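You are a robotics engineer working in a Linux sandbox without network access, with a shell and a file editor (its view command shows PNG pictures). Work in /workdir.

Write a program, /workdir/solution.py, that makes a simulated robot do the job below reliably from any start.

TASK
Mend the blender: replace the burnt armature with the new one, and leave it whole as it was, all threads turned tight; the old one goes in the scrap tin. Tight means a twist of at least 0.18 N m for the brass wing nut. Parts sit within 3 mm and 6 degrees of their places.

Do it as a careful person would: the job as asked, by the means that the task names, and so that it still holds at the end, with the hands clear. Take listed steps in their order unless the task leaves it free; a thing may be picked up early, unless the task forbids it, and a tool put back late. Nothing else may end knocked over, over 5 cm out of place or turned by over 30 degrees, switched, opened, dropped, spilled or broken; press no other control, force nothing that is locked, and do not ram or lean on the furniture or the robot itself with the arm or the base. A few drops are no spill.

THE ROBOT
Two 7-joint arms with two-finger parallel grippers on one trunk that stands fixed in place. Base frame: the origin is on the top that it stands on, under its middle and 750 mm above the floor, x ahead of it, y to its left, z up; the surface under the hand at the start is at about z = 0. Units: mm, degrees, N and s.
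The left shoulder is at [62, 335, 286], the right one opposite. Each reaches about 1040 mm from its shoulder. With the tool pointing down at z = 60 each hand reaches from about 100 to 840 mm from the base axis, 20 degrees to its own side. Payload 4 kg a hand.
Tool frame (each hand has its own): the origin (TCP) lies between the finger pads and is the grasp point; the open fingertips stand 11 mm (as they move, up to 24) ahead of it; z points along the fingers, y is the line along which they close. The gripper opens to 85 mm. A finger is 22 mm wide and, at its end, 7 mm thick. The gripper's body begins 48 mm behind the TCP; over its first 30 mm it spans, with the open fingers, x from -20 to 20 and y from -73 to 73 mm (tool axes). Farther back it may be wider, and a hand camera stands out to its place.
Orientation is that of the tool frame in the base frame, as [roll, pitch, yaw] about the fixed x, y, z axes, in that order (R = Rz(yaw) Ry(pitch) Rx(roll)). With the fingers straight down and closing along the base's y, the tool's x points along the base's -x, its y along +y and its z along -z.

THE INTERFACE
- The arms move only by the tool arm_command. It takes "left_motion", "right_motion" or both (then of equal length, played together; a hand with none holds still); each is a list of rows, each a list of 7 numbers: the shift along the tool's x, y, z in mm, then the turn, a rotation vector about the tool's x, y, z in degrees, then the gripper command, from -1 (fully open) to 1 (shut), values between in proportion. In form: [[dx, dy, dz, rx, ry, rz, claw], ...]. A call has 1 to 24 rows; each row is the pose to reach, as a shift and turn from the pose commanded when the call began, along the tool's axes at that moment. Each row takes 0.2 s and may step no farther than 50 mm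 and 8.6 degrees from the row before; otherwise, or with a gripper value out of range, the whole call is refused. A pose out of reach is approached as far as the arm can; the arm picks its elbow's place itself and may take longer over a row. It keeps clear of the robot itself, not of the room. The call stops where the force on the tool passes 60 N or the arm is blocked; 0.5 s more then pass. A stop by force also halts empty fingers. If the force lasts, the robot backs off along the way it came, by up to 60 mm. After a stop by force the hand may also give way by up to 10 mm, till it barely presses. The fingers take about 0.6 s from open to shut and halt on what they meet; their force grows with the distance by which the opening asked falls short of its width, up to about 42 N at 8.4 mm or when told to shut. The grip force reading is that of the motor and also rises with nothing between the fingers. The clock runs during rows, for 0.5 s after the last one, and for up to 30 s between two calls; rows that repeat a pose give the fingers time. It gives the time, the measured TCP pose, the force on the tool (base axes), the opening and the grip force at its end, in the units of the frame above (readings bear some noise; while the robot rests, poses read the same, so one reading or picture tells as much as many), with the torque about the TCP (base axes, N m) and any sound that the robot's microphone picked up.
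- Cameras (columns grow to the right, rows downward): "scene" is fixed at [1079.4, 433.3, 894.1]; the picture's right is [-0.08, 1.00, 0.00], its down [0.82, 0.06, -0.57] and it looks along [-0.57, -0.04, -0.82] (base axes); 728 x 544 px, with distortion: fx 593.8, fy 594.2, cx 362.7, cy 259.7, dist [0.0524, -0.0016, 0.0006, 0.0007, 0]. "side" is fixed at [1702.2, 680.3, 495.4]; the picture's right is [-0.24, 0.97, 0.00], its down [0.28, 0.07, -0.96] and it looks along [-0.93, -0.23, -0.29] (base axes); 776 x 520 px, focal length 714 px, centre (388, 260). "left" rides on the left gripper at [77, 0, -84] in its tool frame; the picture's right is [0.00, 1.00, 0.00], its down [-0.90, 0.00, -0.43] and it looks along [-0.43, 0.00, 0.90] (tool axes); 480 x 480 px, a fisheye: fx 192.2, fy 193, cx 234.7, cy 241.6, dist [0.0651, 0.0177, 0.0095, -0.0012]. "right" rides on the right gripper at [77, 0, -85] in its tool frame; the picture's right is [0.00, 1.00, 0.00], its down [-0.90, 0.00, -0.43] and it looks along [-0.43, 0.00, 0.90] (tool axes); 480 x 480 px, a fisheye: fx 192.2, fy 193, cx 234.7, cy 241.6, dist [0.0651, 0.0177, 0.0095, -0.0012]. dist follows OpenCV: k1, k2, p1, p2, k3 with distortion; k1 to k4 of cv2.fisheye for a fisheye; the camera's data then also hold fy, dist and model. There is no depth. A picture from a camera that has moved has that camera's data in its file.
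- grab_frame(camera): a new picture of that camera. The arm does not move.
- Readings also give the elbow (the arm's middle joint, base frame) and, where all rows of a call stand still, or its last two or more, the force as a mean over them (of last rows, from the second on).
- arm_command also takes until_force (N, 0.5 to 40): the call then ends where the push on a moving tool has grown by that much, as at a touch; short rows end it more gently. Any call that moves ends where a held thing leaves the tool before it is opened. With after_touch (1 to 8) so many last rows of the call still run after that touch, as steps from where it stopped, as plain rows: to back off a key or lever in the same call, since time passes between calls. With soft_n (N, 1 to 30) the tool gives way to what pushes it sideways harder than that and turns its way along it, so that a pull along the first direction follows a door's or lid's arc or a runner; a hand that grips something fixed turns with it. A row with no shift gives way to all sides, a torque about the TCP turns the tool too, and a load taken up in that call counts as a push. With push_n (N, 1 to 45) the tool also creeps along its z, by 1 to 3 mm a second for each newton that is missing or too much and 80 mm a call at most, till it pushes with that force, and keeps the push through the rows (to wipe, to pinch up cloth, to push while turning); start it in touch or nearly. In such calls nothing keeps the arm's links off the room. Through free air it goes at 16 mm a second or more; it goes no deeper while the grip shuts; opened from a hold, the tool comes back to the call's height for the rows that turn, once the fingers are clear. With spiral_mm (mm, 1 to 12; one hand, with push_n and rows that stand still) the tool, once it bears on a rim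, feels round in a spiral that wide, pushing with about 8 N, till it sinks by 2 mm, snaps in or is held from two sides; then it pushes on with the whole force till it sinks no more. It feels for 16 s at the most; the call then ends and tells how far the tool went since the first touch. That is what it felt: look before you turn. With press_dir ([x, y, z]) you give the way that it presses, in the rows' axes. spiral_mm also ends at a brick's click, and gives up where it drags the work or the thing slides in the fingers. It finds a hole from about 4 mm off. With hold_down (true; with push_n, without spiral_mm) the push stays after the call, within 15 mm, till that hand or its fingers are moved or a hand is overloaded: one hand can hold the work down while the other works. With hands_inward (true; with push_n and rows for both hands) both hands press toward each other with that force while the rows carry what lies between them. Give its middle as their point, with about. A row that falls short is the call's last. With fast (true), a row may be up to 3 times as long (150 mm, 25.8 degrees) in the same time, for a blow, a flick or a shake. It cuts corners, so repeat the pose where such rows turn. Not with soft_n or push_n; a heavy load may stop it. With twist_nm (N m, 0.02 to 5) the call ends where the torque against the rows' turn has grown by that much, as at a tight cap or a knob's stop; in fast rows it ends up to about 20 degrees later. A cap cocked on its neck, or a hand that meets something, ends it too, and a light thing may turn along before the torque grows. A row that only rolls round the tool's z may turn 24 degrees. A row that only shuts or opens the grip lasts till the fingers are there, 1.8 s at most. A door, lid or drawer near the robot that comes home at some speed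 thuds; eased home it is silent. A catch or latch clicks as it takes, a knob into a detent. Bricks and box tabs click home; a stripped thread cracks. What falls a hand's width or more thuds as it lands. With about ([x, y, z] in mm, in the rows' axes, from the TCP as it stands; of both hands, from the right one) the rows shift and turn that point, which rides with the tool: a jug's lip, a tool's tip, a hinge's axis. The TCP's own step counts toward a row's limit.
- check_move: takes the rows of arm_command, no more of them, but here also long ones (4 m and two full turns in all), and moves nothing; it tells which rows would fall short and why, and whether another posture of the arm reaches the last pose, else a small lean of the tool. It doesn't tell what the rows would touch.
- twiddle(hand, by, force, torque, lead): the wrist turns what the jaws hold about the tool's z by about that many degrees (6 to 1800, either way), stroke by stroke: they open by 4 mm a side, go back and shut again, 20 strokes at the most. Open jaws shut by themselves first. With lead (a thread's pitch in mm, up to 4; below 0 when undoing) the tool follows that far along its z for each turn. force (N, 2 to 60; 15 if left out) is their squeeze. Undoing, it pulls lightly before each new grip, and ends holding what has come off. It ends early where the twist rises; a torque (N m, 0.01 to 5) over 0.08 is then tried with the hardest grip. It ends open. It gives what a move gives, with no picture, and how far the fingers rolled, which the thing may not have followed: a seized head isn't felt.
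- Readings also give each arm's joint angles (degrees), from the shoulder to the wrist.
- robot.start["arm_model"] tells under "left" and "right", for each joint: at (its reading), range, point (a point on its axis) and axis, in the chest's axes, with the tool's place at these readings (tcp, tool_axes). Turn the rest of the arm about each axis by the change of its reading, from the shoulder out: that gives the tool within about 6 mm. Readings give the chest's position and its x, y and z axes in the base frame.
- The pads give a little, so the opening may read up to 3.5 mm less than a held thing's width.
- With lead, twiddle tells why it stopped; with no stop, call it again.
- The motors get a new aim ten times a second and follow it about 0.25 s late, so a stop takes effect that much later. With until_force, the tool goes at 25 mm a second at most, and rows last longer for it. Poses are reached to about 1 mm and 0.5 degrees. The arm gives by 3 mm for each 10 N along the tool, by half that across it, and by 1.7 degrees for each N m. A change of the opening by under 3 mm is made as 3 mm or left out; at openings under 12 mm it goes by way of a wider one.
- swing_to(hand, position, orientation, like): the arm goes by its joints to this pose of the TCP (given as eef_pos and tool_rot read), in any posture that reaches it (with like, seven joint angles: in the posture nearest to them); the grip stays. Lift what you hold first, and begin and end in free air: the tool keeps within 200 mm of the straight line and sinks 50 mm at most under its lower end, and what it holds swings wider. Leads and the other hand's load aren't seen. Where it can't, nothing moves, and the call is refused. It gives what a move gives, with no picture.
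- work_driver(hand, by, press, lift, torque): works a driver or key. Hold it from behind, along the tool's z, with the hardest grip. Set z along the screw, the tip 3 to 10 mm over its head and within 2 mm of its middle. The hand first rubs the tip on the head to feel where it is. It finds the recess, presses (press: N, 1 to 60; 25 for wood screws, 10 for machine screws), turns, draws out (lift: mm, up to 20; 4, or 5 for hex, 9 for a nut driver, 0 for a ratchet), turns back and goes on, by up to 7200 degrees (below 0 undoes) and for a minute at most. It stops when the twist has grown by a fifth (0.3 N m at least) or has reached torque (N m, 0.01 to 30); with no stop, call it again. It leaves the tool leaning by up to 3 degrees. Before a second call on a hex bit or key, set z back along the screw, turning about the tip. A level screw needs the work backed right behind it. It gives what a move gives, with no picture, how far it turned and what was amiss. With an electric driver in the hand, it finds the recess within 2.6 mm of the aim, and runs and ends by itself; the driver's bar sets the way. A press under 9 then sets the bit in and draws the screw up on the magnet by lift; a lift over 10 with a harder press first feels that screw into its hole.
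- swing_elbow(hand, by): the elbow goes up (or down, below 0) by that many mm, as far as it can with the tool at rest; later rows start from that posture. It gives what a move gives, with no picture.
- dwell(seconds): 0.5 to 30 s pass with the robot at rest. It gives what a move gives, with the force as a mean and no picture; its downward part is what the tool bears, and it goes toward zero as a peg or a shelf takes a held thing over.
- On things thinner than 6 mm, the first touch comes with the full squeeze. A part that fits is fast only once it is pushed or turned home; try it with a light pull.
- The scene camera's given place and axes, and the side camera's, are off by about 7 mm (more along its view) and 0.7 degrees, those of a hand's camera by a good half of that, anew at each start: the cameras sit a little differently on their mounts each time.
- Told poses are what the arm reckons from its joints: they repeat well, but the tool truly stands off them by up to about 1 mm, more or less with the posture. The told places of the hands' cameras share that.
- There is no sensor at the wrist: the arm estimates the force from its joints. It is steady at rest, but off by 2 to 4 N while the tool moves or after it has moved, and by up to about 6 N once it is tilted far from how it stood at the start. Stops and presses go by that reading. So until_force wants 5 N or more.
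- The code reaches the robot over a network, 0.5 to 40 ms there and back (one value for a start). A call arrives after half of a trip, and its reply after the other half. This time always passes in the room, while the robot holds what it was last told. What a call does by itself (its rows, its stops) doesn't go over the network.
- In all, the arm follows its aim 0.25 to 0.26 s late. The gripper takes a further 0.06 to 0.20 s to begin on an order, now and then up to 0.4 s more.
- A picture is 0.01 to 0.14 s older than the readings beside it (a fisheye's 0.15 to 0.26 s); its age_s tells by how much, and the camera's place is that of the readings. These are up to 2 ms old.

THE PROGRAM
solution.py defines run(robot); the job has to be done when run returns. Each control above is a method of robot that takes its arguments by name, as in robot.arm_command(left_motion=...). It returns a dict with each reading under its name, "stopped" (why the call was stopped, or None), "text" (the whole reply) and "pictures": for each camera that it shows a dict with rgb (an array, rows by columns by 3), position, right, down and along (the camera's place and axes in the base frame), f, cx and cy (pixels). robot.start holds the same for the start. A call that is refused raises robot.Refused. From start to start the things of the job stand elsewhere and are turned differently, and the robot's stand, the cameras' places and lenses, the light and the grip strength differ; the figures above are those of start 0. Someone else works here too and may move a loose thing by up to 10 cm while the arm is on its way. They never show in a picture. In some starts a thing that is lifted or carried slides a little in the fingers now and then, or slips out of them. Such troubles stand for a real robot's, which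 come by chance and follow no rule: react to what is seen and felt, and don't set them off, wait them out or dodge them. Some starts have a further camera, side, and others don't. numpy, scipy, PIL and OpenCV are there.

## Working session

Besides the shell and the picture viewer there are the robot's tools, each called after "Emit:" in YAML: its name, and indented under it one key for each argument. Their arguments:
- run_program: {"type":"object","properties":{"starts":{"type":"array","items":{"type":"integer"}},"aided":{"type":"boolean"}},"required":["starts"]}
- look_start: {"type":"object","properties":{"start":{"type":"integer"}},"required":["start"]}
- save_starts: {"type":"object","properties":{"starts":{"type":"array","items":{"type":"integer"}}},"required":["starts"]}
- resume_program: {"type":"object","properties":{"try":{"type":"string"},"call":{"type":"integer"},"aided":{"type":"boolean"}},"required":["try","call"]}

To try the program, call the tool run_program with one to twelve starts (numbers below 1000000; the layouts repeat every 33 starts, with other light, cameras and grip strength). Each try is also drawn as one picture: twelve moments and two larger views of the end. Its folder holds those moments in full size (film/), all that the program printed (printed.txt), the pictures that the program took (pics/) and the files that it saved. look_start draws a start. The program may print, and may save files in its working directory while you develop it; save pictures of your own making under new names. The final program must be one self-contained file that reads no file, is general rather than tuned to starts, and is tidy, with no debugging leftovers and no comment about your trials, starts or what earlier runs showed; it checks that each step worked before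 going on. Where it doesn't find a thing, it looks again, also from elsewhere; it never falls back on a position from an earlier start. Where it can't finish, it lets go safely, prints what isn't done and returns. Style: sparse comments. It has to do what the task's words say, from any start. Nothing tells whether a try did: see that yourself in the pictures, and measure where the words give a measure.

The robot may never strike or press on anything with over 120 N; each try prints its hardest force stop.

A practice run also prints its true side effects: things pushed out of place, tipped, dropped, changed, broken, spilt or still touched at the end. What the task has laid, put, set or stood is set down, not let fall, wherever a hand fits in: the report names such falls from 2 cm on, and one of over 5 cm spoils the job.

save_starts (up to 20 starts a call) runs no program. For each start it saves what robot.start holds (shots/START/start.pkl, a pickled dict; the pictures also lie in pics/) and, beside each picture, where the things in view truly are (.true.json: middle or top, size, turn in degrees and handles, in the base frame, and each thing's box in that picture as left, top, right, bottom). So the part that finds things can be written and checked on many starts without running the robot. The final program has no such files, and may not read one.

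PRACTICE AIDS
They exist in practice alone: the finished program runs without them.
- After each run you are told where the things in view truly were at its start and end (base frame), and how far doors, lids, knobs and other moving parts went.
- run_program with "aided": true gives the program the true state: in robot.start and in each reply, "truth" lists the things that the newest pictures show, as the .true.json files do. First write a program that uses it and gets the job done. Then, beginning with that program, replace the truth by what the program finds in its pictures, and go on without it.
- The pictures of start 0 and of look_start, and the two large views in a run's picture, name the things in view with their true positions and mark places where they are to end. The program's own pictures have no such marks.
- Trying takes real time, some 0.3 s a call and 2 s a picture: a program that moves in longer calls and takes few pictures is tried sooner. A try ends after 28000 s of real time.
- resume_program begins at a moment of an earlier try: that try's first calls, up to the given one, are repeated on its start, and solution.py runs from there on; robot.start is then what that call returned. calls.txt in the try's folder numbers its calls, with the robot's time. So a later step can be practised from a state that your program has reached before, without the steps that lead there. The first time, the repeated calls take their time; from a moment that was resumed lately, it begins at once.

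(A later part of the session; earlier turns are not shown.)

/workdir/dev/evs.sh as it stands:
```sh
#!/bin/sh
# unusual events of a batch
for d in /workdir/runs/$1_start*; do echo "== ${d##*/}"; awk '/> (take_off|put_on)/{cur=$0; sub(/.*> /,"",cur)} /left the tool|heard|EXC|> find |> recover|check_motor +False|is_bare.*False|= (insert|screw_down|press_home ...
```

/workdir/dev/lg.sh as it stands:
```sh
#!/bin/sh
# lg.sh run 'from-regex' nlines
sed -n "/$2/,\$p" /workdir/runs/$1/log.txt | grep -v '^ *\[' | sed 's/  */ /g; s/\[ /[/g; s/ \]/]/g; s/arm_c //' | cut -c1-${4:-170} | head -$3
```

Emit:
run_program:
  starts: [1000,1001,1002,1003,1004,1005,1006,1007,1008,1009,1010,1011]

```text
start 1000: the program ran to its end; ended at 1165 s after 604 calls; force stops 0; side effects: none; picture: runs/031_start1000/film.png
truly, at the start (base frame, mm): new armature middle [471.0, 243.0, 78.0], turned 60.0 degrees; cream cooling fan middle [595.0, 494.0, 106.0], turned 45.0 degrees; top bracket middle [595.0, 494.0, 108.0], turned 45.0 degrees; red water slinger middle [595.0, 494.0, 138.0], turned 45.0 degrees; black jar coupler middle [595.0, 494.0, 155.0], turned 45.0 degrees; brass wing nut middle [571.0, 470.0, 132.0], turned 45.0 degrees; brass wing nut middle [619.0, 518.0, 132.0], turned 45.0 degrees; burnt armature middle [595.0, 494.0, 90.0], turned 45.0 degrees; mixer tray top [771.0, 657.0, 4.0], turned 45.0 degrees; wooden armature block middle [471.0, 243.0, 12.0], turned 60.0 degrees; blender motor frame middle [595.0, 494.0, 69.0], turned 45.0 degrees; blender leaflet middle [430.0, 780.0, 133.0], turned 52.0 degrees
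truly, at the end (base frame, mm): new armature middle [595.0, 495.0, 90.0], turned 59.0 degrees; cream cooling fan middle [594.0, 494.0, 106.0], turned 46.0 degrees; top bracket middle [594.0, 495.0, 108.0], turned 45.0 degrees; red water slinger middle [595.0, 495.0, 138.0], turned -68.0 degrees; black jar coupler middle [595.0, 495.0, 155.0], turned 45.0 degrees; brass wing nut middle [570.0, 471.0, 132.0], turned 58.0 degrees; brass wing nut middle [619.0, 519.0, 132.0], turned 55.0 degrees; burnt armature middle [749.0, 656.0, 54.0], turned 73.0 degrees; mixer tray top [770.0, 656.0, 4.0], turned 46.0 degrees; blender motor frame middle [594.0, 495.0, 69.0], turned 45.0 degrees; scrap tin middle [770.0, 656.0, 40.0], turned 46.0 degrees; blender leaflet middle [430.0, 780.0, 133.0], turned 52.0 degrees; wooden armature block middle [470.0, 243.0, 12.0], turned 60.0 degrees
The blender is mended.

start 1001: the program ran to its end; ended at 1026 s after 545 calls; force stops 0; side effects: none; picture: runs/031_start1001/film.png
truly, at the start (base frame, mm): new armature middle [414.0, 367.0, 78.0], turned 25.0 degrees; cream cooling fan middle [595.0, 494.0, 106.0], turned 45.0 degrees; top bracket middle [595.0, 494.0, 108.0], turned 45.0 degrees; red water slinger middle [595.0, 494.0, 138.0], turned 45.0 degrees; black jar coupler middle [595.0, 494.0, 155.0], turned 45.0 degrees; brass wing nut middle [571.0, 470.0, 132.0], turned 45.0 degrees; brass wing nut middle [619.0, 518.0, 132.0], turned 45.0 degrees; burnt armature middle [595.0, 494.0, 90.0], turned 45.0 degrees; mixer tray top [771.0, 657.0, 4.0], turned 45.0 degrees; blender leaflet middle [431.0, 683.0, 133.0], turned 49.0 degrees; blender motor frame middle [595.0, 494.0, 69.0],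 turned 45.0 degrees; wooden armature block middle [414.0, 367.0, 12.0], turned 25.0 degrees
truly, at the end (base frame, mm): new armature middle [596.0, 495.0, 90.0], turned 25.0 degrees; cream cooling fan middle [595.0, 494.0, 106.0], turned 45.0 degrees; top bracket middle [595.0, 495.0, 108.0], turned 45.0 degrees; red water slinger middle [596.0, 495.0, 138.0], turned 43.0 degrees; black jar coupler middle [596.0, 495.0, 155.0], turned 45.0 degrees; brass wing nut middle [571.0, 470.0, 132.0], turned 45.0 degrees; brass wing nut middle [619.0, 518.0, 132.0], turned 44.0 degrees; burnt armature middle [757.0, 651.0, 51.0], turned 33.0 degrees; mixer tray top [771.0, 657.0, 4.0], turned 46.0 degrees; blender motor frame middle [595.0, 494.0, 69.0], turned 45.0 degrees; blender leaflet middle [431.0, 683.0, 133.0], turned 49.0 degrees; scrap tin middle [771.0, 657.0, 40.0], turned 46.0 degrees; wooden armature block middle [414.0, 367.0, 12.0], turned 25.0 degrees
The blender is mended.

start 1002: the program ran to its end; ended at 1043 s after 546 calls; force stops 0; side effects: none; picture: runs/031_start1002/film.png
truly, at the start (base frame, mm): new armature middle [425.0, 360.0, 78.0], turned 69.0 degrees; cream cooling fan middle [595.0, 494.0, 106.0], turned 45.0 degrees; top bracket middle [595.0, 494.0, 108.0], turned 45.0 degrees; red water slinger middle [595.0, 494.0, 138.0], turned 45.0 degrees; black jar coupler middle [595.0, 494.0, 155.0], turned 45.0 degrees; brass wing nut middle [571.0, 470.0, 132.0], turned 45.0 degrees; brass wing nut middle [619.0, 518.0, 132.0], turned 45.0 degrees; burnt armature middle [595.0, 494.0, 90.0], turned 45.0 degrees; mixer tray top [771.0, 657.0, 4.0], turned 45.0 degrees; blender leaflet middle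 [435.0, 691.0, 133.0], turned 30.0 degrees
truly, at the end (base frame, mm): new armature middle [595.0, 495.0, 90.0], turned 69.0 degrees; cream cooling fan middle [596.0, 495.0, 106.0], turned 45.0 degrees; top bracket middle [595.0, 495.0, 108.0], turned 45.0 degrees; red water slinger middle [595.0, 495.0, 138.0], turned 45.0 degrees; black jar coupler middle [596.0, 496.0, 155.0], turned 45.0 degrees; brass wing nut middle [571.0, 470.0, 132.0], turned 50.0 degrees; brass wing nut middle [619.0, 519.0, 132.0], turned -122.0 degrees; burnt armature middle [751.0, 657.0, 53.0], turned 50.0 degrees; mixer tray top [771.0, 656.0, 4.0], turned 46.0 degrees; blender motor frame middle [595.0, 495.0, 69.0], turned 45.0 degrees; blender leaflet middle [435.0, 691.0, 133.0], turned 30.0 degrees; scrap tin middle [771.0, 656.0, 40.0], turned 46.0 degrees; wooden armature block middle [425.0, 360.0, 12.0], turned 69.0 degrees
The blender is mended.

start 1003: the program ran to its end; ended at 1102 s after 596 calls; force stops 0; side effects: none; picture: runs/031_start1003/film.png
truly, at the start (base frame, mm): new armature middle [464.0, 254.0, 78.0], turned 15.0 degrees; cream cooling fan middle [595.0, 494.0, 106.0], turned 45.0 degrees; top bracket middle [595.0, 494.0, 108.0], turned 45.0 degrees; red water slinger middle [595.0, 494.0, 138.0], turned 45.0 degrees; black jar coupler middle [595.0, 494.0, 155.0], turned 45.0 degrees; brass wing nut middle [571.0, 470.0, 132.0], turned 45.0 degrees; brass wing nut middle [619.0, 518.0, 132.0], turned 45.0 degrees; burnt armature middle [595.0, 494.0, 90.0], turned 45.0 degrees; mixer tray top [771.0, 657.0, 4.0], turned 45.0 degrees; blender leaflet middle [373.0, 747.0, 133.0], turned 55.0 degrees; blender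 motor frame middle [595.0, 494.0, 69.0], turned 45.0 degrees; wooden armature block middle [464.0, 254.0, 12.0], turned 15.0 degrees
truly, at the end (base frame, mm): new armature middle [595.0, 494.0, 90.0], turned 10.0 degrees; cream cooling fan middle [595.0, 494.0, 106.0], turned 58.0 degrees; top bracket middle [595.0, 494.0, 108.0], turned 45.0 degrees; red water slinger middle [595.0, 494.0, 138.0], turned 45.0 degrees; black jar coupler middle [596.0, 495.0, 155.0], turned 46.0 degrees; brass wing nut middle [571.0, 470.0, 132.0], turned 46.0 degrees; brass wing nut middle [619.0, 518.0, 132.0], turned 42.0 degrees; burnt armature middle [745.0, 654.0, 56.0], turned 47.0 degrees; mixer tray top [770.0, 656.0, 4.0], turned 47.0 degrees; blender motor frame middle [595.0, 494.0, 69.0], turned 45.0 degrees; scrap tin middle [770.0, 656.0, 40.0], turned 47.0 degrees; blender leaflet middle [373.0, 747.0, 133.0], turned 55.0 degrees; wooden armature block middle [464.0, 254.0, 12.0], turned 15.0 degrees
The blender is mended.

start 1004: the program ran to its end; ended at 1068 s after 563 calls; force stops 0; side effects: none; picture: runs/031_start1004/film.png
truly, at the start (base frame, mm): new armature middle [410.0, 353.0, 78.0], turned 47.0 degrees; cream cooling fan middle [595.0, 494.0, 106.0], turned 45.0 degrees; top bracket middle [595.0, 494.0, 108.0], turned 45.0 degrees; red water slinger middle [595.0, 494.0, 138.0], turned 45.0 degrees; black jar coupler middle [595.0, 494.0, 155.0], turned 45.0 degrees; brass wing nut middle [571.0, 470.0, 132.0], turned 45.0 degrees; brass wing nut middle [619.0, 518.0, 132.0], turned 45.0 degrees; burnt armature middle [595.0, 494.0, 90.0], turned 45.0 degrees; mixer tray top [771.0, 657.0, 4.0], turned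 45.0 degrees; blender motor frame middle [595.0, 494.0, 69.0], turned 45.0 degrees; wooden armature block middle [410.0, 353.0, 12.0], turned 47.0 degrees; blender leaflet middle [391.0, 791.0, 133.0], turned 34.0 degrees
truly, at the end (base frame, mm): new armature middle [595.0, 495.0, 90.0], turned 47.0 degrees; cream cooling fan middle [595.0, 495.0, 106.0], turned 47.0 degrees; top bracket middle [595.0, 495.0, 108.0], turned 45.0 degrees; red water slinger middle [595.0, 495.0, 138.0], turned 37.0 degrees; black jar coupler middle [596.0, 495.0, 155.0], turned 46.0 degrees; brass wing nut middle [570.0, 471.0, 132.0], turned 48.0 degrees; brass wing nut middle [619.0, 518.0, 132.0], turned 52.0 degrees; burnt armature middle [752.0, 652.0, 53.0], turned 35.0 degrees; mixer tray top [770.0, 657.0, 4.0], turned 46.0 degrees; blender motor frame middle [595.0, 495.0, 69.0], turned 45.0 degrees; scrap tin middle [770.0, 657.0, 40.0], turned 46.0 degrees; wooden armature block middle [410.0, 353.0, 12.0], turned 47.0 degrees; blender leaflet middle [391.0, 791.0, 133.0], turned 34.0 degrees
The blender is mended.

start 1005: the program ran to its end; ended at 1044 s after 564 calls; force stops 0; side effects: none; picture: runs/031_start1005/film.png
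truly, at the start (base frame, mm): new armature middle [399.0, 338.0, 78.0], turned 79.0 degrees; cream cooling fan middle [595.0, 494.0, 106.0], turned 45.0 degrees; top bracket middle [595.0, 494.0, 108.0], turned 45.0 degrees; red water slinger middle [595.0, 494.0, 138.0], turned 45.0 degrees; black jar coupler middle [595.0, 494.0, 155.0], turned 45.0 degrees; brass wing nut middle [571.0, 470.0, 132.0], turned 45.0 degrees; brass wing nut middle [619.0, 518.0, 132.0], turned 45.0 degrees; burnt armature middle [595.0, 494.0, 90.0], turned 45.0 degrees; mixer tray top [771.0, 657.0, 4.0], turned 45.0 degrees; blender leaflet middle [385.0, 613.0, 133.0], turned 45.0 degrees; blender motor frame middle [595.0, 494.0, 69.0], turned 45.0 degrees; wooden armature block middle [399.0, 338.0, 12.0], turned 79.0 degrees; scrap tin middle [771.0, 657.0, 40.0], turned 45.0 degrees
truly, at the end (base frame, mm): new armature middle [595.0, 495.0, 90.0], turned 79.0 degrees; cream cooling fan middle [595.0, 495.0, 106.0], turned 46.0 degrees; top bracket middle [594.0, 495.0, 108.0], turned 45.0 degrees; red water slinger middle [595.0, 494.0, 138.0], turned 68.0 degrees; black jar coupler middle [595.0, 495.0, 155.0], turned 45.0 degrees; brass wing nut middle [570.0, 471.0, 132.0], turned 50.0 degrees; brass wing nut middle [618.0, 519.0, 132.0], turned 46.0 degrees; burnt armature middle [744.0, 654.0, 56.0], turned 39.0 degrees; mixer tray top [770.0, 657.0, 4.0], turned 47.0 degrees; blender motor frame middle [594.0, 495.0, 69.0], turned 45.0 degrees; blender leaflet middle [385.0, 613.0, 133.0], turned 45.0 degrees; scrap tin middle [770.0, 657.0, 40.0], turned 47.0 degrees; wooden armature block middle [399.0, 338.0, 12.0], turned 79.0 degrees
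The blender is mended.

start 1006: the program ran to its end; ended at 1038 s after 545 calls; force stops 0; side effects: none; picture: runs/031_start1006/film.png
truly, at the start (base frame, mm): new armature middle [471.0, 243.0, 78.0], turned 60.0 degrees; cream cooling fan middle [595.0, 494.0, 106.0], turned 45.0 degrees; top bracket middle [595.0, 494.0, 108.0], turned 45.0 degrees; red water slinger middle [595.0, 494.0, 138.0], turned 45.0 degrees; black jar coupler middle [595.0, 494.0, 155.0], turned 45.0 degrees; brass wing nut middle [571.0, 470.0, 132.0], turned 45.0 degrees; brass wing nut middle [619.0, 518.0, 132.0], turned 45.0 degrees; burnt armature middle [595.0, 494.0, 90.0], turned 45.0 degrees; mixer tray top [771.0, 657.0, 4.0], turned 45.0 degrees; blender leaflet middle [508.0, 728.0, 133.0], turned 31.0 degrees; blender motor frame middle [595.0, 494.0, 69.0], turned 45.0 degrees; wooden armature block middle [471.0, 243.0, 12.0], turned 60.0 degrees
truly, at the end (base frame, mm): new armature middle [595.0, 494.0, 90.0], turned 60.0 degrees; cream cooling fan middle [595.0, 494.0, 106.0], turned 44.0 degrees; top bracket middle [595.0, 495.0, 108.0], turned 45.0 degrees; red water slinger middle [595.0, 494.0, 138.0], turned 44.0 degrees; black jar coupler middle [596.0, 495.0, 155.0], turned 45.0 degrees; brass wing nut middle [571.0, 471.0, 132.0], turned 54.0 degrees; brass wing nut middle [619.0, 518.0, 132.0], turned 53.0 degrees; burnt armature middle [749.0, 659.0, 52.0], turned 40.0 degrees; mixer tray top [767.0, 658.0, 4.0], turned 44.0 degrees; blender motor frame middle [595.0, 494.0, 69.0], turned 45.0 degrees; blender leaflet middle [508.0, 728.0, 133.0], turned 31.0 degrees; scrap tin middle [767.0, 658.0, 40.0],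 turned 44.0 degrees; wooden armature block middle [471.0, 243.0, 12.0], turned 60.0 degrees
The blender is mended.

start 1007: the program ran to its end; ended at 1072 s after 560 calls; force stops 0; side effects: none; picture: runs/031_start1007/film.png
truly, at the start (base frame, mm): new armature middle [563.0, 306.0, 78.0], turned 29.0 degrees; cream cooling fan middle [595.0, 494.0, 106.0], turned 45.0 degrees; top bracket middle [595.0, 494.0, 108.0], turned 45.0 degrees; red water slinger middle [595.0, 494.0, 138.0], turned 45.0 degrees; black jar coupler middle [595.0, 494.0, 155.0], turned 45.0 degrees; brass wing nut middle [571.0, 470.0, 132.0], turned 45.0 degrees; brass wing nut middle [619.0, 518.0, 132.0], turned 45.0 degrees; burnt armature middle [595.0, 494.0, 90.0], turned 45.0 degrees; mixer tray top [771.0, 657.0, 4.0], turned 45.0 degrees; blender leaflet middle [400.0, 659.0, 133.0], turned 34.0 degrees; blender motor frame middle [595.0, 494.0, 69.0], turned 45.0 degrees; wooden armature block middle [563.0, 306.0, 12.0], turned 29.0 degrees
truly, at the end (base frame, mm): new armature middle [595.0, 495.0, 90.0], turned 31.0 degrees; cream cooling fan middle [595.0, 495.0, 106.0], turned 44.0 degrees; top bracket middle [595.0, 494.0, 108.0], turned 45.0 degrees; red water slinger middle [595.0, 494.0, 138.0], turned 45.0 degrees; black jar coupler middle [595.0, 495.0, 155.0], turned 45.0 degrees; brass wing nut middle [571.0, 470.0, 132.0], turned 42.0 degrees; brass wing nut middle [619.0, 518.0, 132.0], turned 44.0 degrees; burnt armature middle [749.0, 657.0, 53.0], turned 63.0 degrees; mixer tray top [767.0, 658.0, 4.0], turned 45.0 degrees; blender motor frame middle [595.0, 494.0, 69.0], turned 45.0 degrees; blender leaflet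 middle [400.0, 659.0, 133.0], turned 34.0 degrees; wooden armature block middle [563.0, 306.0, 12.0], turned 29.0 degrees; scrap tin middle [767.0, 658.0, 40.0], turned 45.0 degrees
The blender is mended.

start 1008: the program ran to its end; ended at 1016 s after 540 calls; force stops 0; side effects: none; picture: runs/031_start1008/film.png
truly, at the start (base frame, mm): new armature middle [508.0, 256.0, 78.0], turned 36.0 degrees; cream cooling fan middle [595.0, 494.0, 106.0], turned 45.0 degrees; top bracket middle [595.0, 494.0, 108.0], turned 45.0 degrees; red water slinger middle [595.0, 494.0, 138.0], turned 45.0 degrees; black jar coupler middle [595.0, 494.0, 155.0], turned 45.0 degrees; brass wing nut middle [571.0, 470.0, 132.0], turned 45.0 degrees; brass wing nut middle [619.0, 518.0, 132.0], turned 45.0 degrees; burnt armature middle [595.0, 494.0, 90.0], turned 45.0 degrees; mixer tray top [771.0, 657.0, 4.0], turned 45.0 degrees; blender leaflet middle [396.0, 671.0, 133.0], turned 50.0 degrees; blender motor frame middle [595.0, 494.0, 69.0], turned 45.0 degrees; wooden armature block middle [508.0, 256.0, 12.0], turned 36.0 degrees
truly, at the end (base frame, mm): new armature middle [595.0, 494.0, 90.0], turned 35.0 degrees; cream cooling fan middle [595.0, 495.0, 106.0], turned 45.0 degrees; top bracket middle [595.0, 494.0, 108.0], turned 45.0 degrees; red water slinger middle [595.0, 494.0, 138.0], turned 45.0 degrees; black jar coupler middle [596.0, 495.0, 155.0], turned 45.0 degrees; brass wing nut middle [571.0, 470.0, 132.0], turned 55.0 degrees; brass wing nut middle [619.0, 518.0, 132.0], turned 48.0 degrees; burnt armature middle [754.0, 653.0, 52.0], turned 38.0 degrees; mixer tray top [771.0, 657.0, 4.0], turned 46.0 degrees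; blender motor frame middle [595.0, 494.0, 69.0], turned 45.0 degrees; blender leaflet middle [396.0, 671.0, 133.0], turned 50.0 degrees; scrap tin middle [771.0, 657.0, 40.0], turned 46.0 degrees; wooden armature block middle [508.0, 256.0, 12.0], turned 36.0 degrees
The blender is mended.

start 1009: the program ran to its end; ended at 1449 s after 708 calls; force stops 0; side effects: none; picture: runs/031_start1009/film.png
truly, at the start (base frame, mm): new armature middle [438.0, 292.0, 78.0], turned 15.0 degrees; cream cooling fan middle [595.0, 494.0, 106.0], turned 45.0 degrees; top bracket middle [595.0, 494.0, 108.0], turned 45.0 degrees; red water slinger middle [595.0, 494.0, 138.0], turned 45.0 degrees; black jar coupler middle [595.0, 494.0, 155.0], turned 45.0 degrees; brass wing nut middle [571.0, 470.0, 132.0], turned 45.0 degrees; brass wing nut middle [619.0, 518.0, 132.0], turned 45.0 degrees; burnt armature middle [595.0, 494.0, 90.0], turned 45.0 degrees; mixer tray top [771.0, 657.0, 4.0], turned 45.0 degrees; blender motor frame middle [595.0, 494.0, 69.0], turned 45.0 degrees; wooden armature block middle [438.0, 292.0, 12.0], turned 15.0 degrees; blender leaflet middle [384.0, 742.0, 133.0], turned 53.0 degrees
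truly, at the end (base frame, mm): new armature middle [595.0, 495.0, 90.0], turned 13.0 degrees; cream cooling fan middle [595.0, 495.0, 106.0], turned 45.0 degrees; top bracket middle [595.0, 495.0, 108.0], turned 45.0 degrees; red water slinger middle [595.0, 494.0, 138.0], turned 5.0 degrees; black jar coupler middle [583.0, 1002.0, 16.0], turned -73.0 degrees; brass wing nut middle [571.0, 470.0, 132.0], turned 48.0 degrees; brass wing nut middle [619.0, 518.0, 132.0], turned 52.0 degrees; burnt armature middle [746.0, 653.0, 55.0], turned 43.0 degrees; mixer tray top [770.0, 656.0, 4.0], turned 47.0 degrees; wooden armature block middle [438.0, 292.0, 12.0], turned 15.0 degrees
Stopped: the jar coupler is nowhere to be seen. Not done: fit the jar coupler.

start 1010: the program ran to its end; ended at 1068 s after 570 calls; force stops 0; side effects: none; picture: runs/031_start1010/film.png
truly, at the start (base frame, mm): new armature middle [518.0, 237.0, 78.0], turned 41.0 degrees; cream cooling fan middle [595.0, 494.0, 106.0], turned 45.0 degrees; top bracket middle [595.0, 494.0, 108.0], turned 45.0 degrees; red water slinger middle [595.0, 494.0, 138.0], turned 45.0 degrees; black jar coupler middle [595.0, 494.0, 155.0], turned 45.0 degrees; brass wing nut middle [571.0, 470.0, 132.0], turned 45.0 degrees; brass wing nut middle [619.0, 518.0, 132.0], turned 45.0 degrees; burnt armature middle [595.0, 494.0, 90.0], turned 45.0 degrees; mixer tray top [771.0, 657.0, 4.0], turned 45.0 degrees; blender leaflet middle [337.0, 663.0, 133.0], turned 66.0 degrees; wooden armature block middle [518.0, 237.0, 12.0], turned 41.0 degrees; blender motor frame middle [595.0, 494.0, 69.0], turned 45.0 degrees
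truly, at the end (base frame, mm): new armature middle [595.0, 495.0, 90.0], turned 40.0 degrees; cream cooling fan middle [595.0, 495.0, 106.0], turned 40.0 degrees; top bracket middle [594.0, 495.0, 108.0], turned 45.0 degrees; red water slinger middle [595.0, 495.0, 138.0], turned 44.0 degrees; black jar coupler middle [595.0, 495.0, 155.0], turned 46.0 degrees; brass wing nut middle [571.0, 470.0, 132.0], turned 42.0 degrees; brass wing nut middle [619.0, 519.0, 132.0], turned 50.0 degrees; burnt armature middle [749.0, 658.0, 54.0], turned 67.0 degrees; mixer tray top [771.0, 657.0, 4.0], turned 45.0 degrees; blender motor frame middle [595.0, 495.0, 69.0], turned 45.0 degrees; scrap tin middle [771.0, 657.0, 40.0], turned 45.0 degrees; blender leaflet middle [337.0, 663.0, 133.0], turned 66.0 degrees; wooden armature block middle [517.0, 237.0, 12.0], turned 41.0 degrees
The blender is mended.

start 1011: the program ran to its end; ended at 1088 s after 563 calls; force stops 0; side effects: none; picture: runs/031_start1011/film.png
truly, at the start (base frame, mm): new armature middle [408.0, 347.0, 78.0], turned 72.0 degrees; cream cooling fan middle [595.0, 494.0, 106.0], turned 45.0 degrees; top bracket middle [595.0, 494.0, 108.0], turned 45.0 degrees; red water slinger middle [595.0, 494.0, 138.0], turned 45.0 degrees; black jar coupler middle [595.0, 494.0, 155.0], turned 45.0 degrees; brass wing nut middle [571.0, 470.0, 132.0], turned 45.0 degrees; brass wing nut middle [619.0, 518.0, 132.0], turned 45.0 degrees; burnt armature middle [595.0, 494.0, 90.0], turned 45.0 degrees; mixer tray top [771.0, 657.0, 4.0], turned 45.0 degrees; blender leaflet middle [471.0, 657.0, 133.0], turned 42.0 degrees; blender motor frame middle [595.0, 494.0, 69.0],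 turned 45.0 degrees; wooden armature block middle [408.0, 347.0, 12.0], turned 72.0 degrees
truly, at the end (base frame, mm): new armature middle [596.0, 494.0, 90.0], turned 72.0 degrees; cream cooling fan middle [596.0, 494.0, 106.0], turned 45.0 degrees; top bracket middle [595.0, 494.0, 108.0], turned 45.0 degrees; red water slinger middle [596.0, 494.0, 138.0], turned 45.0 degrees; black jar coupler middle [596.0, 495.0, 155.0], turned 45.0 degrees; brass wing nut middle [571.0, 470.0, 132.0], turned 60.0 degrees; brass wing nut middle [619.0, 518.0, 132.0], turned 42.0 degrees; burnt armature middle [749.0, 658.0, 53.0], turned 59.0 degrees; mixer tray top [768.0, 657.0, 4.0], turned 44.0 degrees; blender motor frame middle [595.0, 494.0, 69.0], turned 45.0 degrees; blender leaflet middle [471.0, 657.0, 133.0], turned 42.0 degrees; scrap tin middle [768.0, 657.0, 40.0], turned 44.0 degrees; wooden armature block middle [408.0, 347.0, 12.0], turned 72.0 degrees
The blender is mended.
```

```bash
cd /workdir/dev; ./evs.sh 031; ./lg.sh 031_start1009 '> put_on jar' 75 190
```

```text
== 031_start1000
  (take_off water slinger) 106.0 . #60 arm_c [649.5 394.2 200.1] y-225  w 21.2 g0 STOP !! ['heard: thud', 'stopped in row 14 (left hand): the held
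  (take_off water slinger) 106.0 EXC park Slipped('a part has slipped out of the fingers')
  (take_off water slinger) 113.3 > find water slinger
  (take_off water slinger) 163.8 > find water slinger
  (take_off water slinger) 226.1 > find water slinger
== 031_start1001
== 031_start1002
== 031_start1003
  (put_on cooling fan) 594.7 . #321 arm_c [579.3 591.3 205.2] y-73  w 14.3 g0 STOP !! ['heard: thud', 'stopped in row 11 (left hand): the held
  (put_on cooling fan) 601.1 > find cooling fan
== 031_start1004
  (put_on water slinger) 963.1 > find water slinger
== 031_start1005
  (put_on water slinger) 936.6 > find water slinger
== 031_start1006
== 031_start1007
  (put_on second wing nut) 625.9 . #341 arm_c [414.9 439.1 46.2] y-158  w 10.0 g0 STOP !! ['stopped in row 2 (left hand): the held thing left the 
  (put_on second wing nut) 625.9 EXC pick Slipped('a part has slipped out of the fingers')
  (put_on second wing nut) 633.4 > find second wing nut
== 031_start1008
== 031_start1009
  (put_on water slinger) 957.3 . #499 arm_c [637.7 425.6 200.1] y-200  w 24.3 g0 STOP !! ['heard: thud', 'stopped in row 11 (left hand): the hel
  (put_on water slinger) 963.9 > find water slinger
  (put_on jar coupler)1040.1 > find jar coupler
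  (put_on jar coupler)1097.2 . #584 arm_c [594.6 494.5 200.5] y-135  w 30.9 g0 STOP !! ['stopped in row 20 (left hand): the held thing left th
  (put_on jar coupler)1110.2 > find jar coupler
  (put_on jar coupler)1440.8 EXC find Stuck('the jar coupler is nowhere to be seen')
  (put_on jar coupler)1440.8 EXC stand_up Stuck('the jar coupler is nowhere to be seen')
  (put_on jar coupler)1440.8 EXC retrieve Stuck('the jar coupler is nowhere to be seen')
== 031_start1010
  (put_on first wing nut) 775.1 > find first wing nut
== 031_start1011
  (put_on top bracket) 593.5 . #321 arm_c [481.2 247.4 227.5] y-135  w 23.6 g0 STOP !! ['heard: thud', 'stopped in row 8 (left hand): the held
  (put_on top bracket) 600.3 > find top bracket
1019.5 > put_on jar coupler
1019.5 > pick jar coupler
1019.5 = plan_grip jar coupler (-44.93,[0. -0. 0.])
1020.6 . #542 [594.3 495. 174.3] y-135 F [-0.2 0.5 -0.3] Tz -0.27 w 48.0 g0 
1021.4 . #543 swing [594.7 494. 175.6] y-135 F [-0.5 0.5 -0.6] Tz -0.23 w 48.0 g0 
1025.7 . #544 [529.6 589.5 61.] y-45 F [-1.7 0.4 1.1] Tz 0.06 w 48.0 g0 
1027.4 . #545 swing [529.7 589.4 62.1] y-45 F [-0.6 0.8 0.7] Tz -0.18 w 48.0 g0 !! ['left hand out of reach, approached as far as the arm can: row 1']
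1028.2 . #546 swing [529.5 589.5 62.] y-45 F [-0.5 0.8 0.8] Tz -0.18 w 48.0 g0 
1029.1 . #547 [529.5 589.5 61.9] y-45 F [-0.5 0.7 0.8] Tz -0.18 w 48.0 g0 
1029.1 . pic 61
1029.1 = locate black [529.2 589.5 0.] 12 0.25 <0.86 [528.2 590. 0.] 0.0>
1030.2 . #549 [529.5 589.5 61.9] y-45 F [-0.6 0.8 0.8] Tz -0.18 w 48.0 g0 
1032.3 . #550 [528.6 589.4 26.4] y-45 F [-0.5 0.7 0.5] Tz 0.01 w 48.0 g0 
1033.4 . #551 [528.6 589.4 26.3] y-45 F [-0.5 0.7 0.6] Tz 0.01 w 30.0 g0 
1035.3 . #552 [529. 589.6 61.7] y-45 F [-0.3 -0.1 -0.7] Tz -0.14 w 48.0 g0 
1035.3 = plan_grip jar coupler (-44.93,[0. -0. 0.])
1036.0 . #553 [529. 589.6 61.3] y-45 F [-0.3 -0.2 -0.7] Tz -0.14 w 48.0 g0 
1039.2 . #554 [528.3 590.7 61.6] y-45 F [-0.8 1.2 1.2] Tz 0.05 w 48.0 g0 
1040.1 . #555 [528.2 590.4 61.9] y-45 F [-0.3 1. 0.4] Tz 0.06 w 48.0 g0 
1040.1 . pic 62
1040.1 = locate black [528.2 590. 0.] 12 0.25 <0.00 [514.2 576. 0.] 0.0>
1040.1 > stand_up jar coupler
1040.1 > find jar coupler
1042.1 . #557 [528.4 590. 200.6] y-45 F [-1.3 0.8 -0.2] Tz -0.17 w 48.0 g0 
1043.2 . #558 [528.4 590. 200.6] y-45 F [-1.3 0.8 0.] Tz -0.17 w 84.9 g0 
1047.2 . #559 [476. 560.9 240.3] y-151 F [0.3 0.6 -0.5] Tz -0.04 w 84.9 g0 
1048.1 . #560 [476.1 560.9 240.2] y-151 F [0.3 0.6 -0.6] Tz -0.05 w 84.9 g0 
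1048.1 . pic 63
1048.1 = search (black,black,black,black,black) [528.2 590. 0.] 240 1 (<0.79 [478.2 619. 0.] 35.0>,<0.53 [381.2 855. 0.] 45.0>,<0.31 [488.2 791. 0.] 250.0>,<0.25 [337.2 625. 0.] 260.0>)
1060.0 . #562 [470.9 595.3 82.1] y-288 F [-0.9 0.9 1.] Tz -0.04 w 84.9 g0 
1060.9 . #563 [470.8 595.5 82.3] y-287 F [-0.9 0.6 0.9] Tz -0.01 w 84.9 g0 
1060.9 . pic 64
1065.2 . #565 [495.6 601.4 82.] y-225 F [-0.2 0.1 1.] Tz -0.03 w 85.2 g0 
1066.1 . #566 [495.5 601.6 82.5] y-225 F [-0.2 0.1 0.7] Tz -0.03 w 84.9 g0 
1066.1 . pic 65
1071.1 . #568 [496. 636.6 82.3] y-135 F [0.8 0.6 1.5] Tz -0.11 w 85.2 g0 
1072.0 . #569 [495.9 636.5 82.3] y-135 F [0.7 0.5 1.] Tz -0.11 w 84.9 g0 
1072.0 . pic 66
1077.0 . #571 [460.6 636.3 81.9] y-45 F [-0.2 0.6 -0.1] Tz 0.0 w 84.9 g0 
1077.9 . #572 [461.1 636.3 82.5] y-45 F [0. 0.5 0.] Tz 0.0 w 84.9 g0 
1077.9 . pic 67
1077.9 FOUND jar coupler 0 [478.2 619. 0.] -45 TRUE []
1077.9 = plan_grip jar coupler (-44.93,[0. -0. 0.])
1077.9 = plan_grip jar coupler (-44.93,[0. -0. 0.])
1082.6 . #574 [461.1 636.3 82.4] y-45 F [-0.1 0.5 -0.1] Tz 0.0 w 48.0 g0 
1085.5 . #575 [478.1 619.2 61.8] y-45 F [-0.7 0.7 0.2] Tz -0.11 w 48.0 g0 
1086.4 . #576 [477.8 619.1 61.8] y-45 F [-0.9 0.8 0.] Tz -0.09 w 48.0 g0 
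1086.4 . pic 68
1086.4 = locate black [478.2 619. 0.] 12 0.25 <0.84 [477.7 619.8 0.] 0.0>
1087.5 . #578 [477.8 619.1 61.7] y-45 F [-0.9 0.8 0.1] Tz -0.1 w 48.0 g0 
1089.6 . #579 [478.7 619. 27.] y-45 F [-0.7 0.2 1.7] Tz 0.05 w 48.0 g0 
1090.5 . #580 [478.8 619.1 27.1] y-45 F [-0.5 0.2 1.9] Tz 0.05 w 32.4 g17 
1091.4 . #581 [478. 619. 47.] y-45 F [-0.7 0.9 -1.4] Tz -0.21 w 32.4 g18 
1092.4 . #582 [478. 619.2 46.7] y-45 F [-0.7 0.8 -1.2] Tz -0.2 w 32.4 g18 
1092.4 . pic 69
1092.4 = seen_in_hand jar coupler -22.50 1.56
1097.2 . #584 [594.6 494.5 200.5] y-135 F [-1.2 0.7 -0.1] Tz -0.14 w 30.9 g0 STOP !! ['stopped in row 20 (left hand): the held thing left the tool; the commanded pose is now the measured one
1097.2 > retrieve jar coupler
1099.0 . #585 [594.6 494.5 200.4] y-135 F [-1.3 0.7 -0.2] Tz -0.14 w 48.9 g0 
1099.0 > lift_off jar coupler
1099.7 . #586 [594.5 494.6 200.4] y-135 F [-1.3 0.7 -0.3] Tz -0.15 w 48.9 g0 
1100.4 . #587 swing [594.5 494.5 200.4] y-135 F [-1.3 0.6 -0.3] Tz -0.15 w 48.9 g0 
1101.5 . #588 [594.5 494.5 200.4] y-135 F [-1.3 0.7 -0.2] Tz -0.16 w 48.9 g0 
1102.5 . #589 [594.5 494.6 200.4] y-135 F [-1.3 0.7 -0.2] Tz -0.15 w 48.9 g0 
1102.5 . pic 70
1102.5 = check_motor True
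1104.7 . #591 [594.2 494.7 169.8] y-135 F [-0.2 0.4 1.] Tz 0.0 w 48.9 g0 
1105.8 . #592 [594.2 494.7 169.7] y-135 F [-0.2 0.5 1.] Tz 0.0 w 23.7 g0 
1107.7 . #593 [594.6 494.7 200.2] y-135 F [-1.2 -0.9 -1.9] Tz -0.18 w 48.9 g0 
1107.7 = lift_off False
1109.2 . #594 [594.4 494.5 260.3] y-135 F [-1.5 0.5 -0.9] Tz -0.28 w 48.9 g0 
1110.2 . #595 [594.4 494.5 260.1] y-135 F [-1.4 0.5 -0.9] Tz -0.28 w 48.3 g0 
1110.2 . pic 71
1110.2 = check_motor True
1110.2 > stand_up jar coupler
```

View /workdir/runs/031_start1009/film.png

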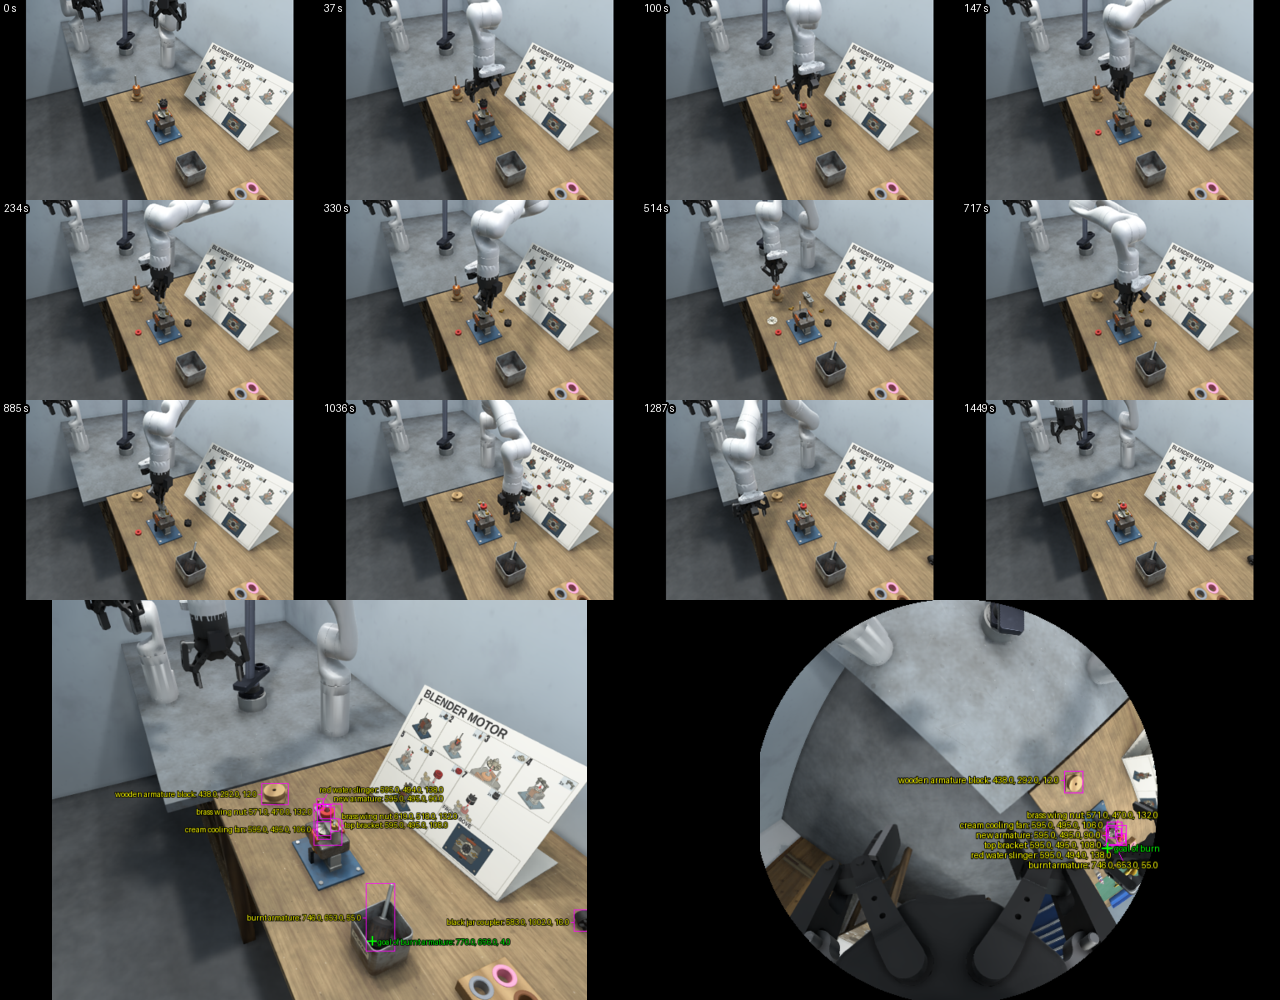

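```bash
cd /workdir/runs && for b in 017 019 020 022 031; do n=$(ls -d ${b}_start* | wc -l); k=$(grep -l "left the tool" ${b}_start*/log.txt | wc -l); echo "$b: $k of $n"; done; for d in 017_* 020_* 022_* 031_*; do awk -v d=$d '/> (take_off|put_on)/{cur=$0; sub(/.*> /,"",cur)} /left the tool/{l=$0; gsub(/ +/," ",l); match(l,/\[[^]]*\]/); print d, cur, substr(l,RSTART,RLENGTH)}' $d/log.txt; done; cd ../dev; ./lg.sh 031_start1009 '^1110.2.*> find' 200 150 | grep -v "\. #\|\. pic" | head -40
```

```text
017: 4 of 12
019: 2 of 12
020: 4 of 12
022: 2 of 12
031: 5 of 12
017_start17 take_off cooling fan [374.1 385.1 206.1]
017_start22 take_off first wing nut [571.5 472.5 161. ]
017_start24 put_on top bracket [418.1 310.1 169. ]
017_start25 put_on first wing nut [581.4 431.4 200. ]
020_start100 put_on water slinger [495.9 544.9 149.6]
020_start104 take_off water slinger [449.5 494. 45.1]
020_start17 put_on first wing nut [474.6 416.7 155.2]
020_start25 take_off first wing nut [549.3 625.2 46.2]
022_start100 take_off water slinger [655. 395.5 69.3]
022_start24 take_off top bracket [594.1 495.2 193.8]
031_start1000 take_off water slinger [649.5 394.2 200.1]
031_start1003 put_on cooling fan [579.3 591.3 205.2]
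031_start1007 put_on second wing nut [414.9 439.1 46.2]
031_start1009 put_on water slinger [637.7 425.6 200.1]
031_start1009 put_on jar coupler [594.6 494.5 200.5]
031_start1011 put_on top bracket [481.2 247.4 227.5]
1110.2 > find jar coupler
1114.8 = search (black,black,black,black,black) [594.6 494.5 0.] 240 1 (<0.29 [368.6 631.5 0.] 240.0>)
1123.4 = search (black,black,black,black,black) [594.6 494.5 0.] 400 1 (<0.33 [501.6 134.5 0.] 45.0>)
1188.4 = search (black,black,black,black,black) [594.6 494.5 0.] 400 1 (<0.53 [953.6 260.5 0.] 210.0>,<0.38 [346.6 612.5 0.] 295.0>,<0.34 [945.6 286.5
1248.6 = search (black,black,black,black,black) [594.6 494.5 0.] 400 1 (<0.34 [653.6 278.5 0.] 315.0>,<0.33 [584.6 208.5 0.] 315.0>,<0.29 [617.6 247.5
1360.8 = search (black,black,black,black,black) [594.6 494.5 0.] 400 1 (<0.51 [409.6 842.5 0.] 35.0>,<0.41 [775.6 278.5 0.] 45.0>,<0.36 [508.6 146.5 0
1440.8 EXC find Stuck('the jar coupler is nowhere to be seen')
1440.8 EXC stand_up Stuck('the jar coupler is nowhere to be seen')
1440.8 EXC retrieve Stuck('the jar coupler is nowhere to be seen')
1440.8 EXC put_on Stuck('the jar coupler is nowhere to be seen')
1440.8 > withdraw 
```

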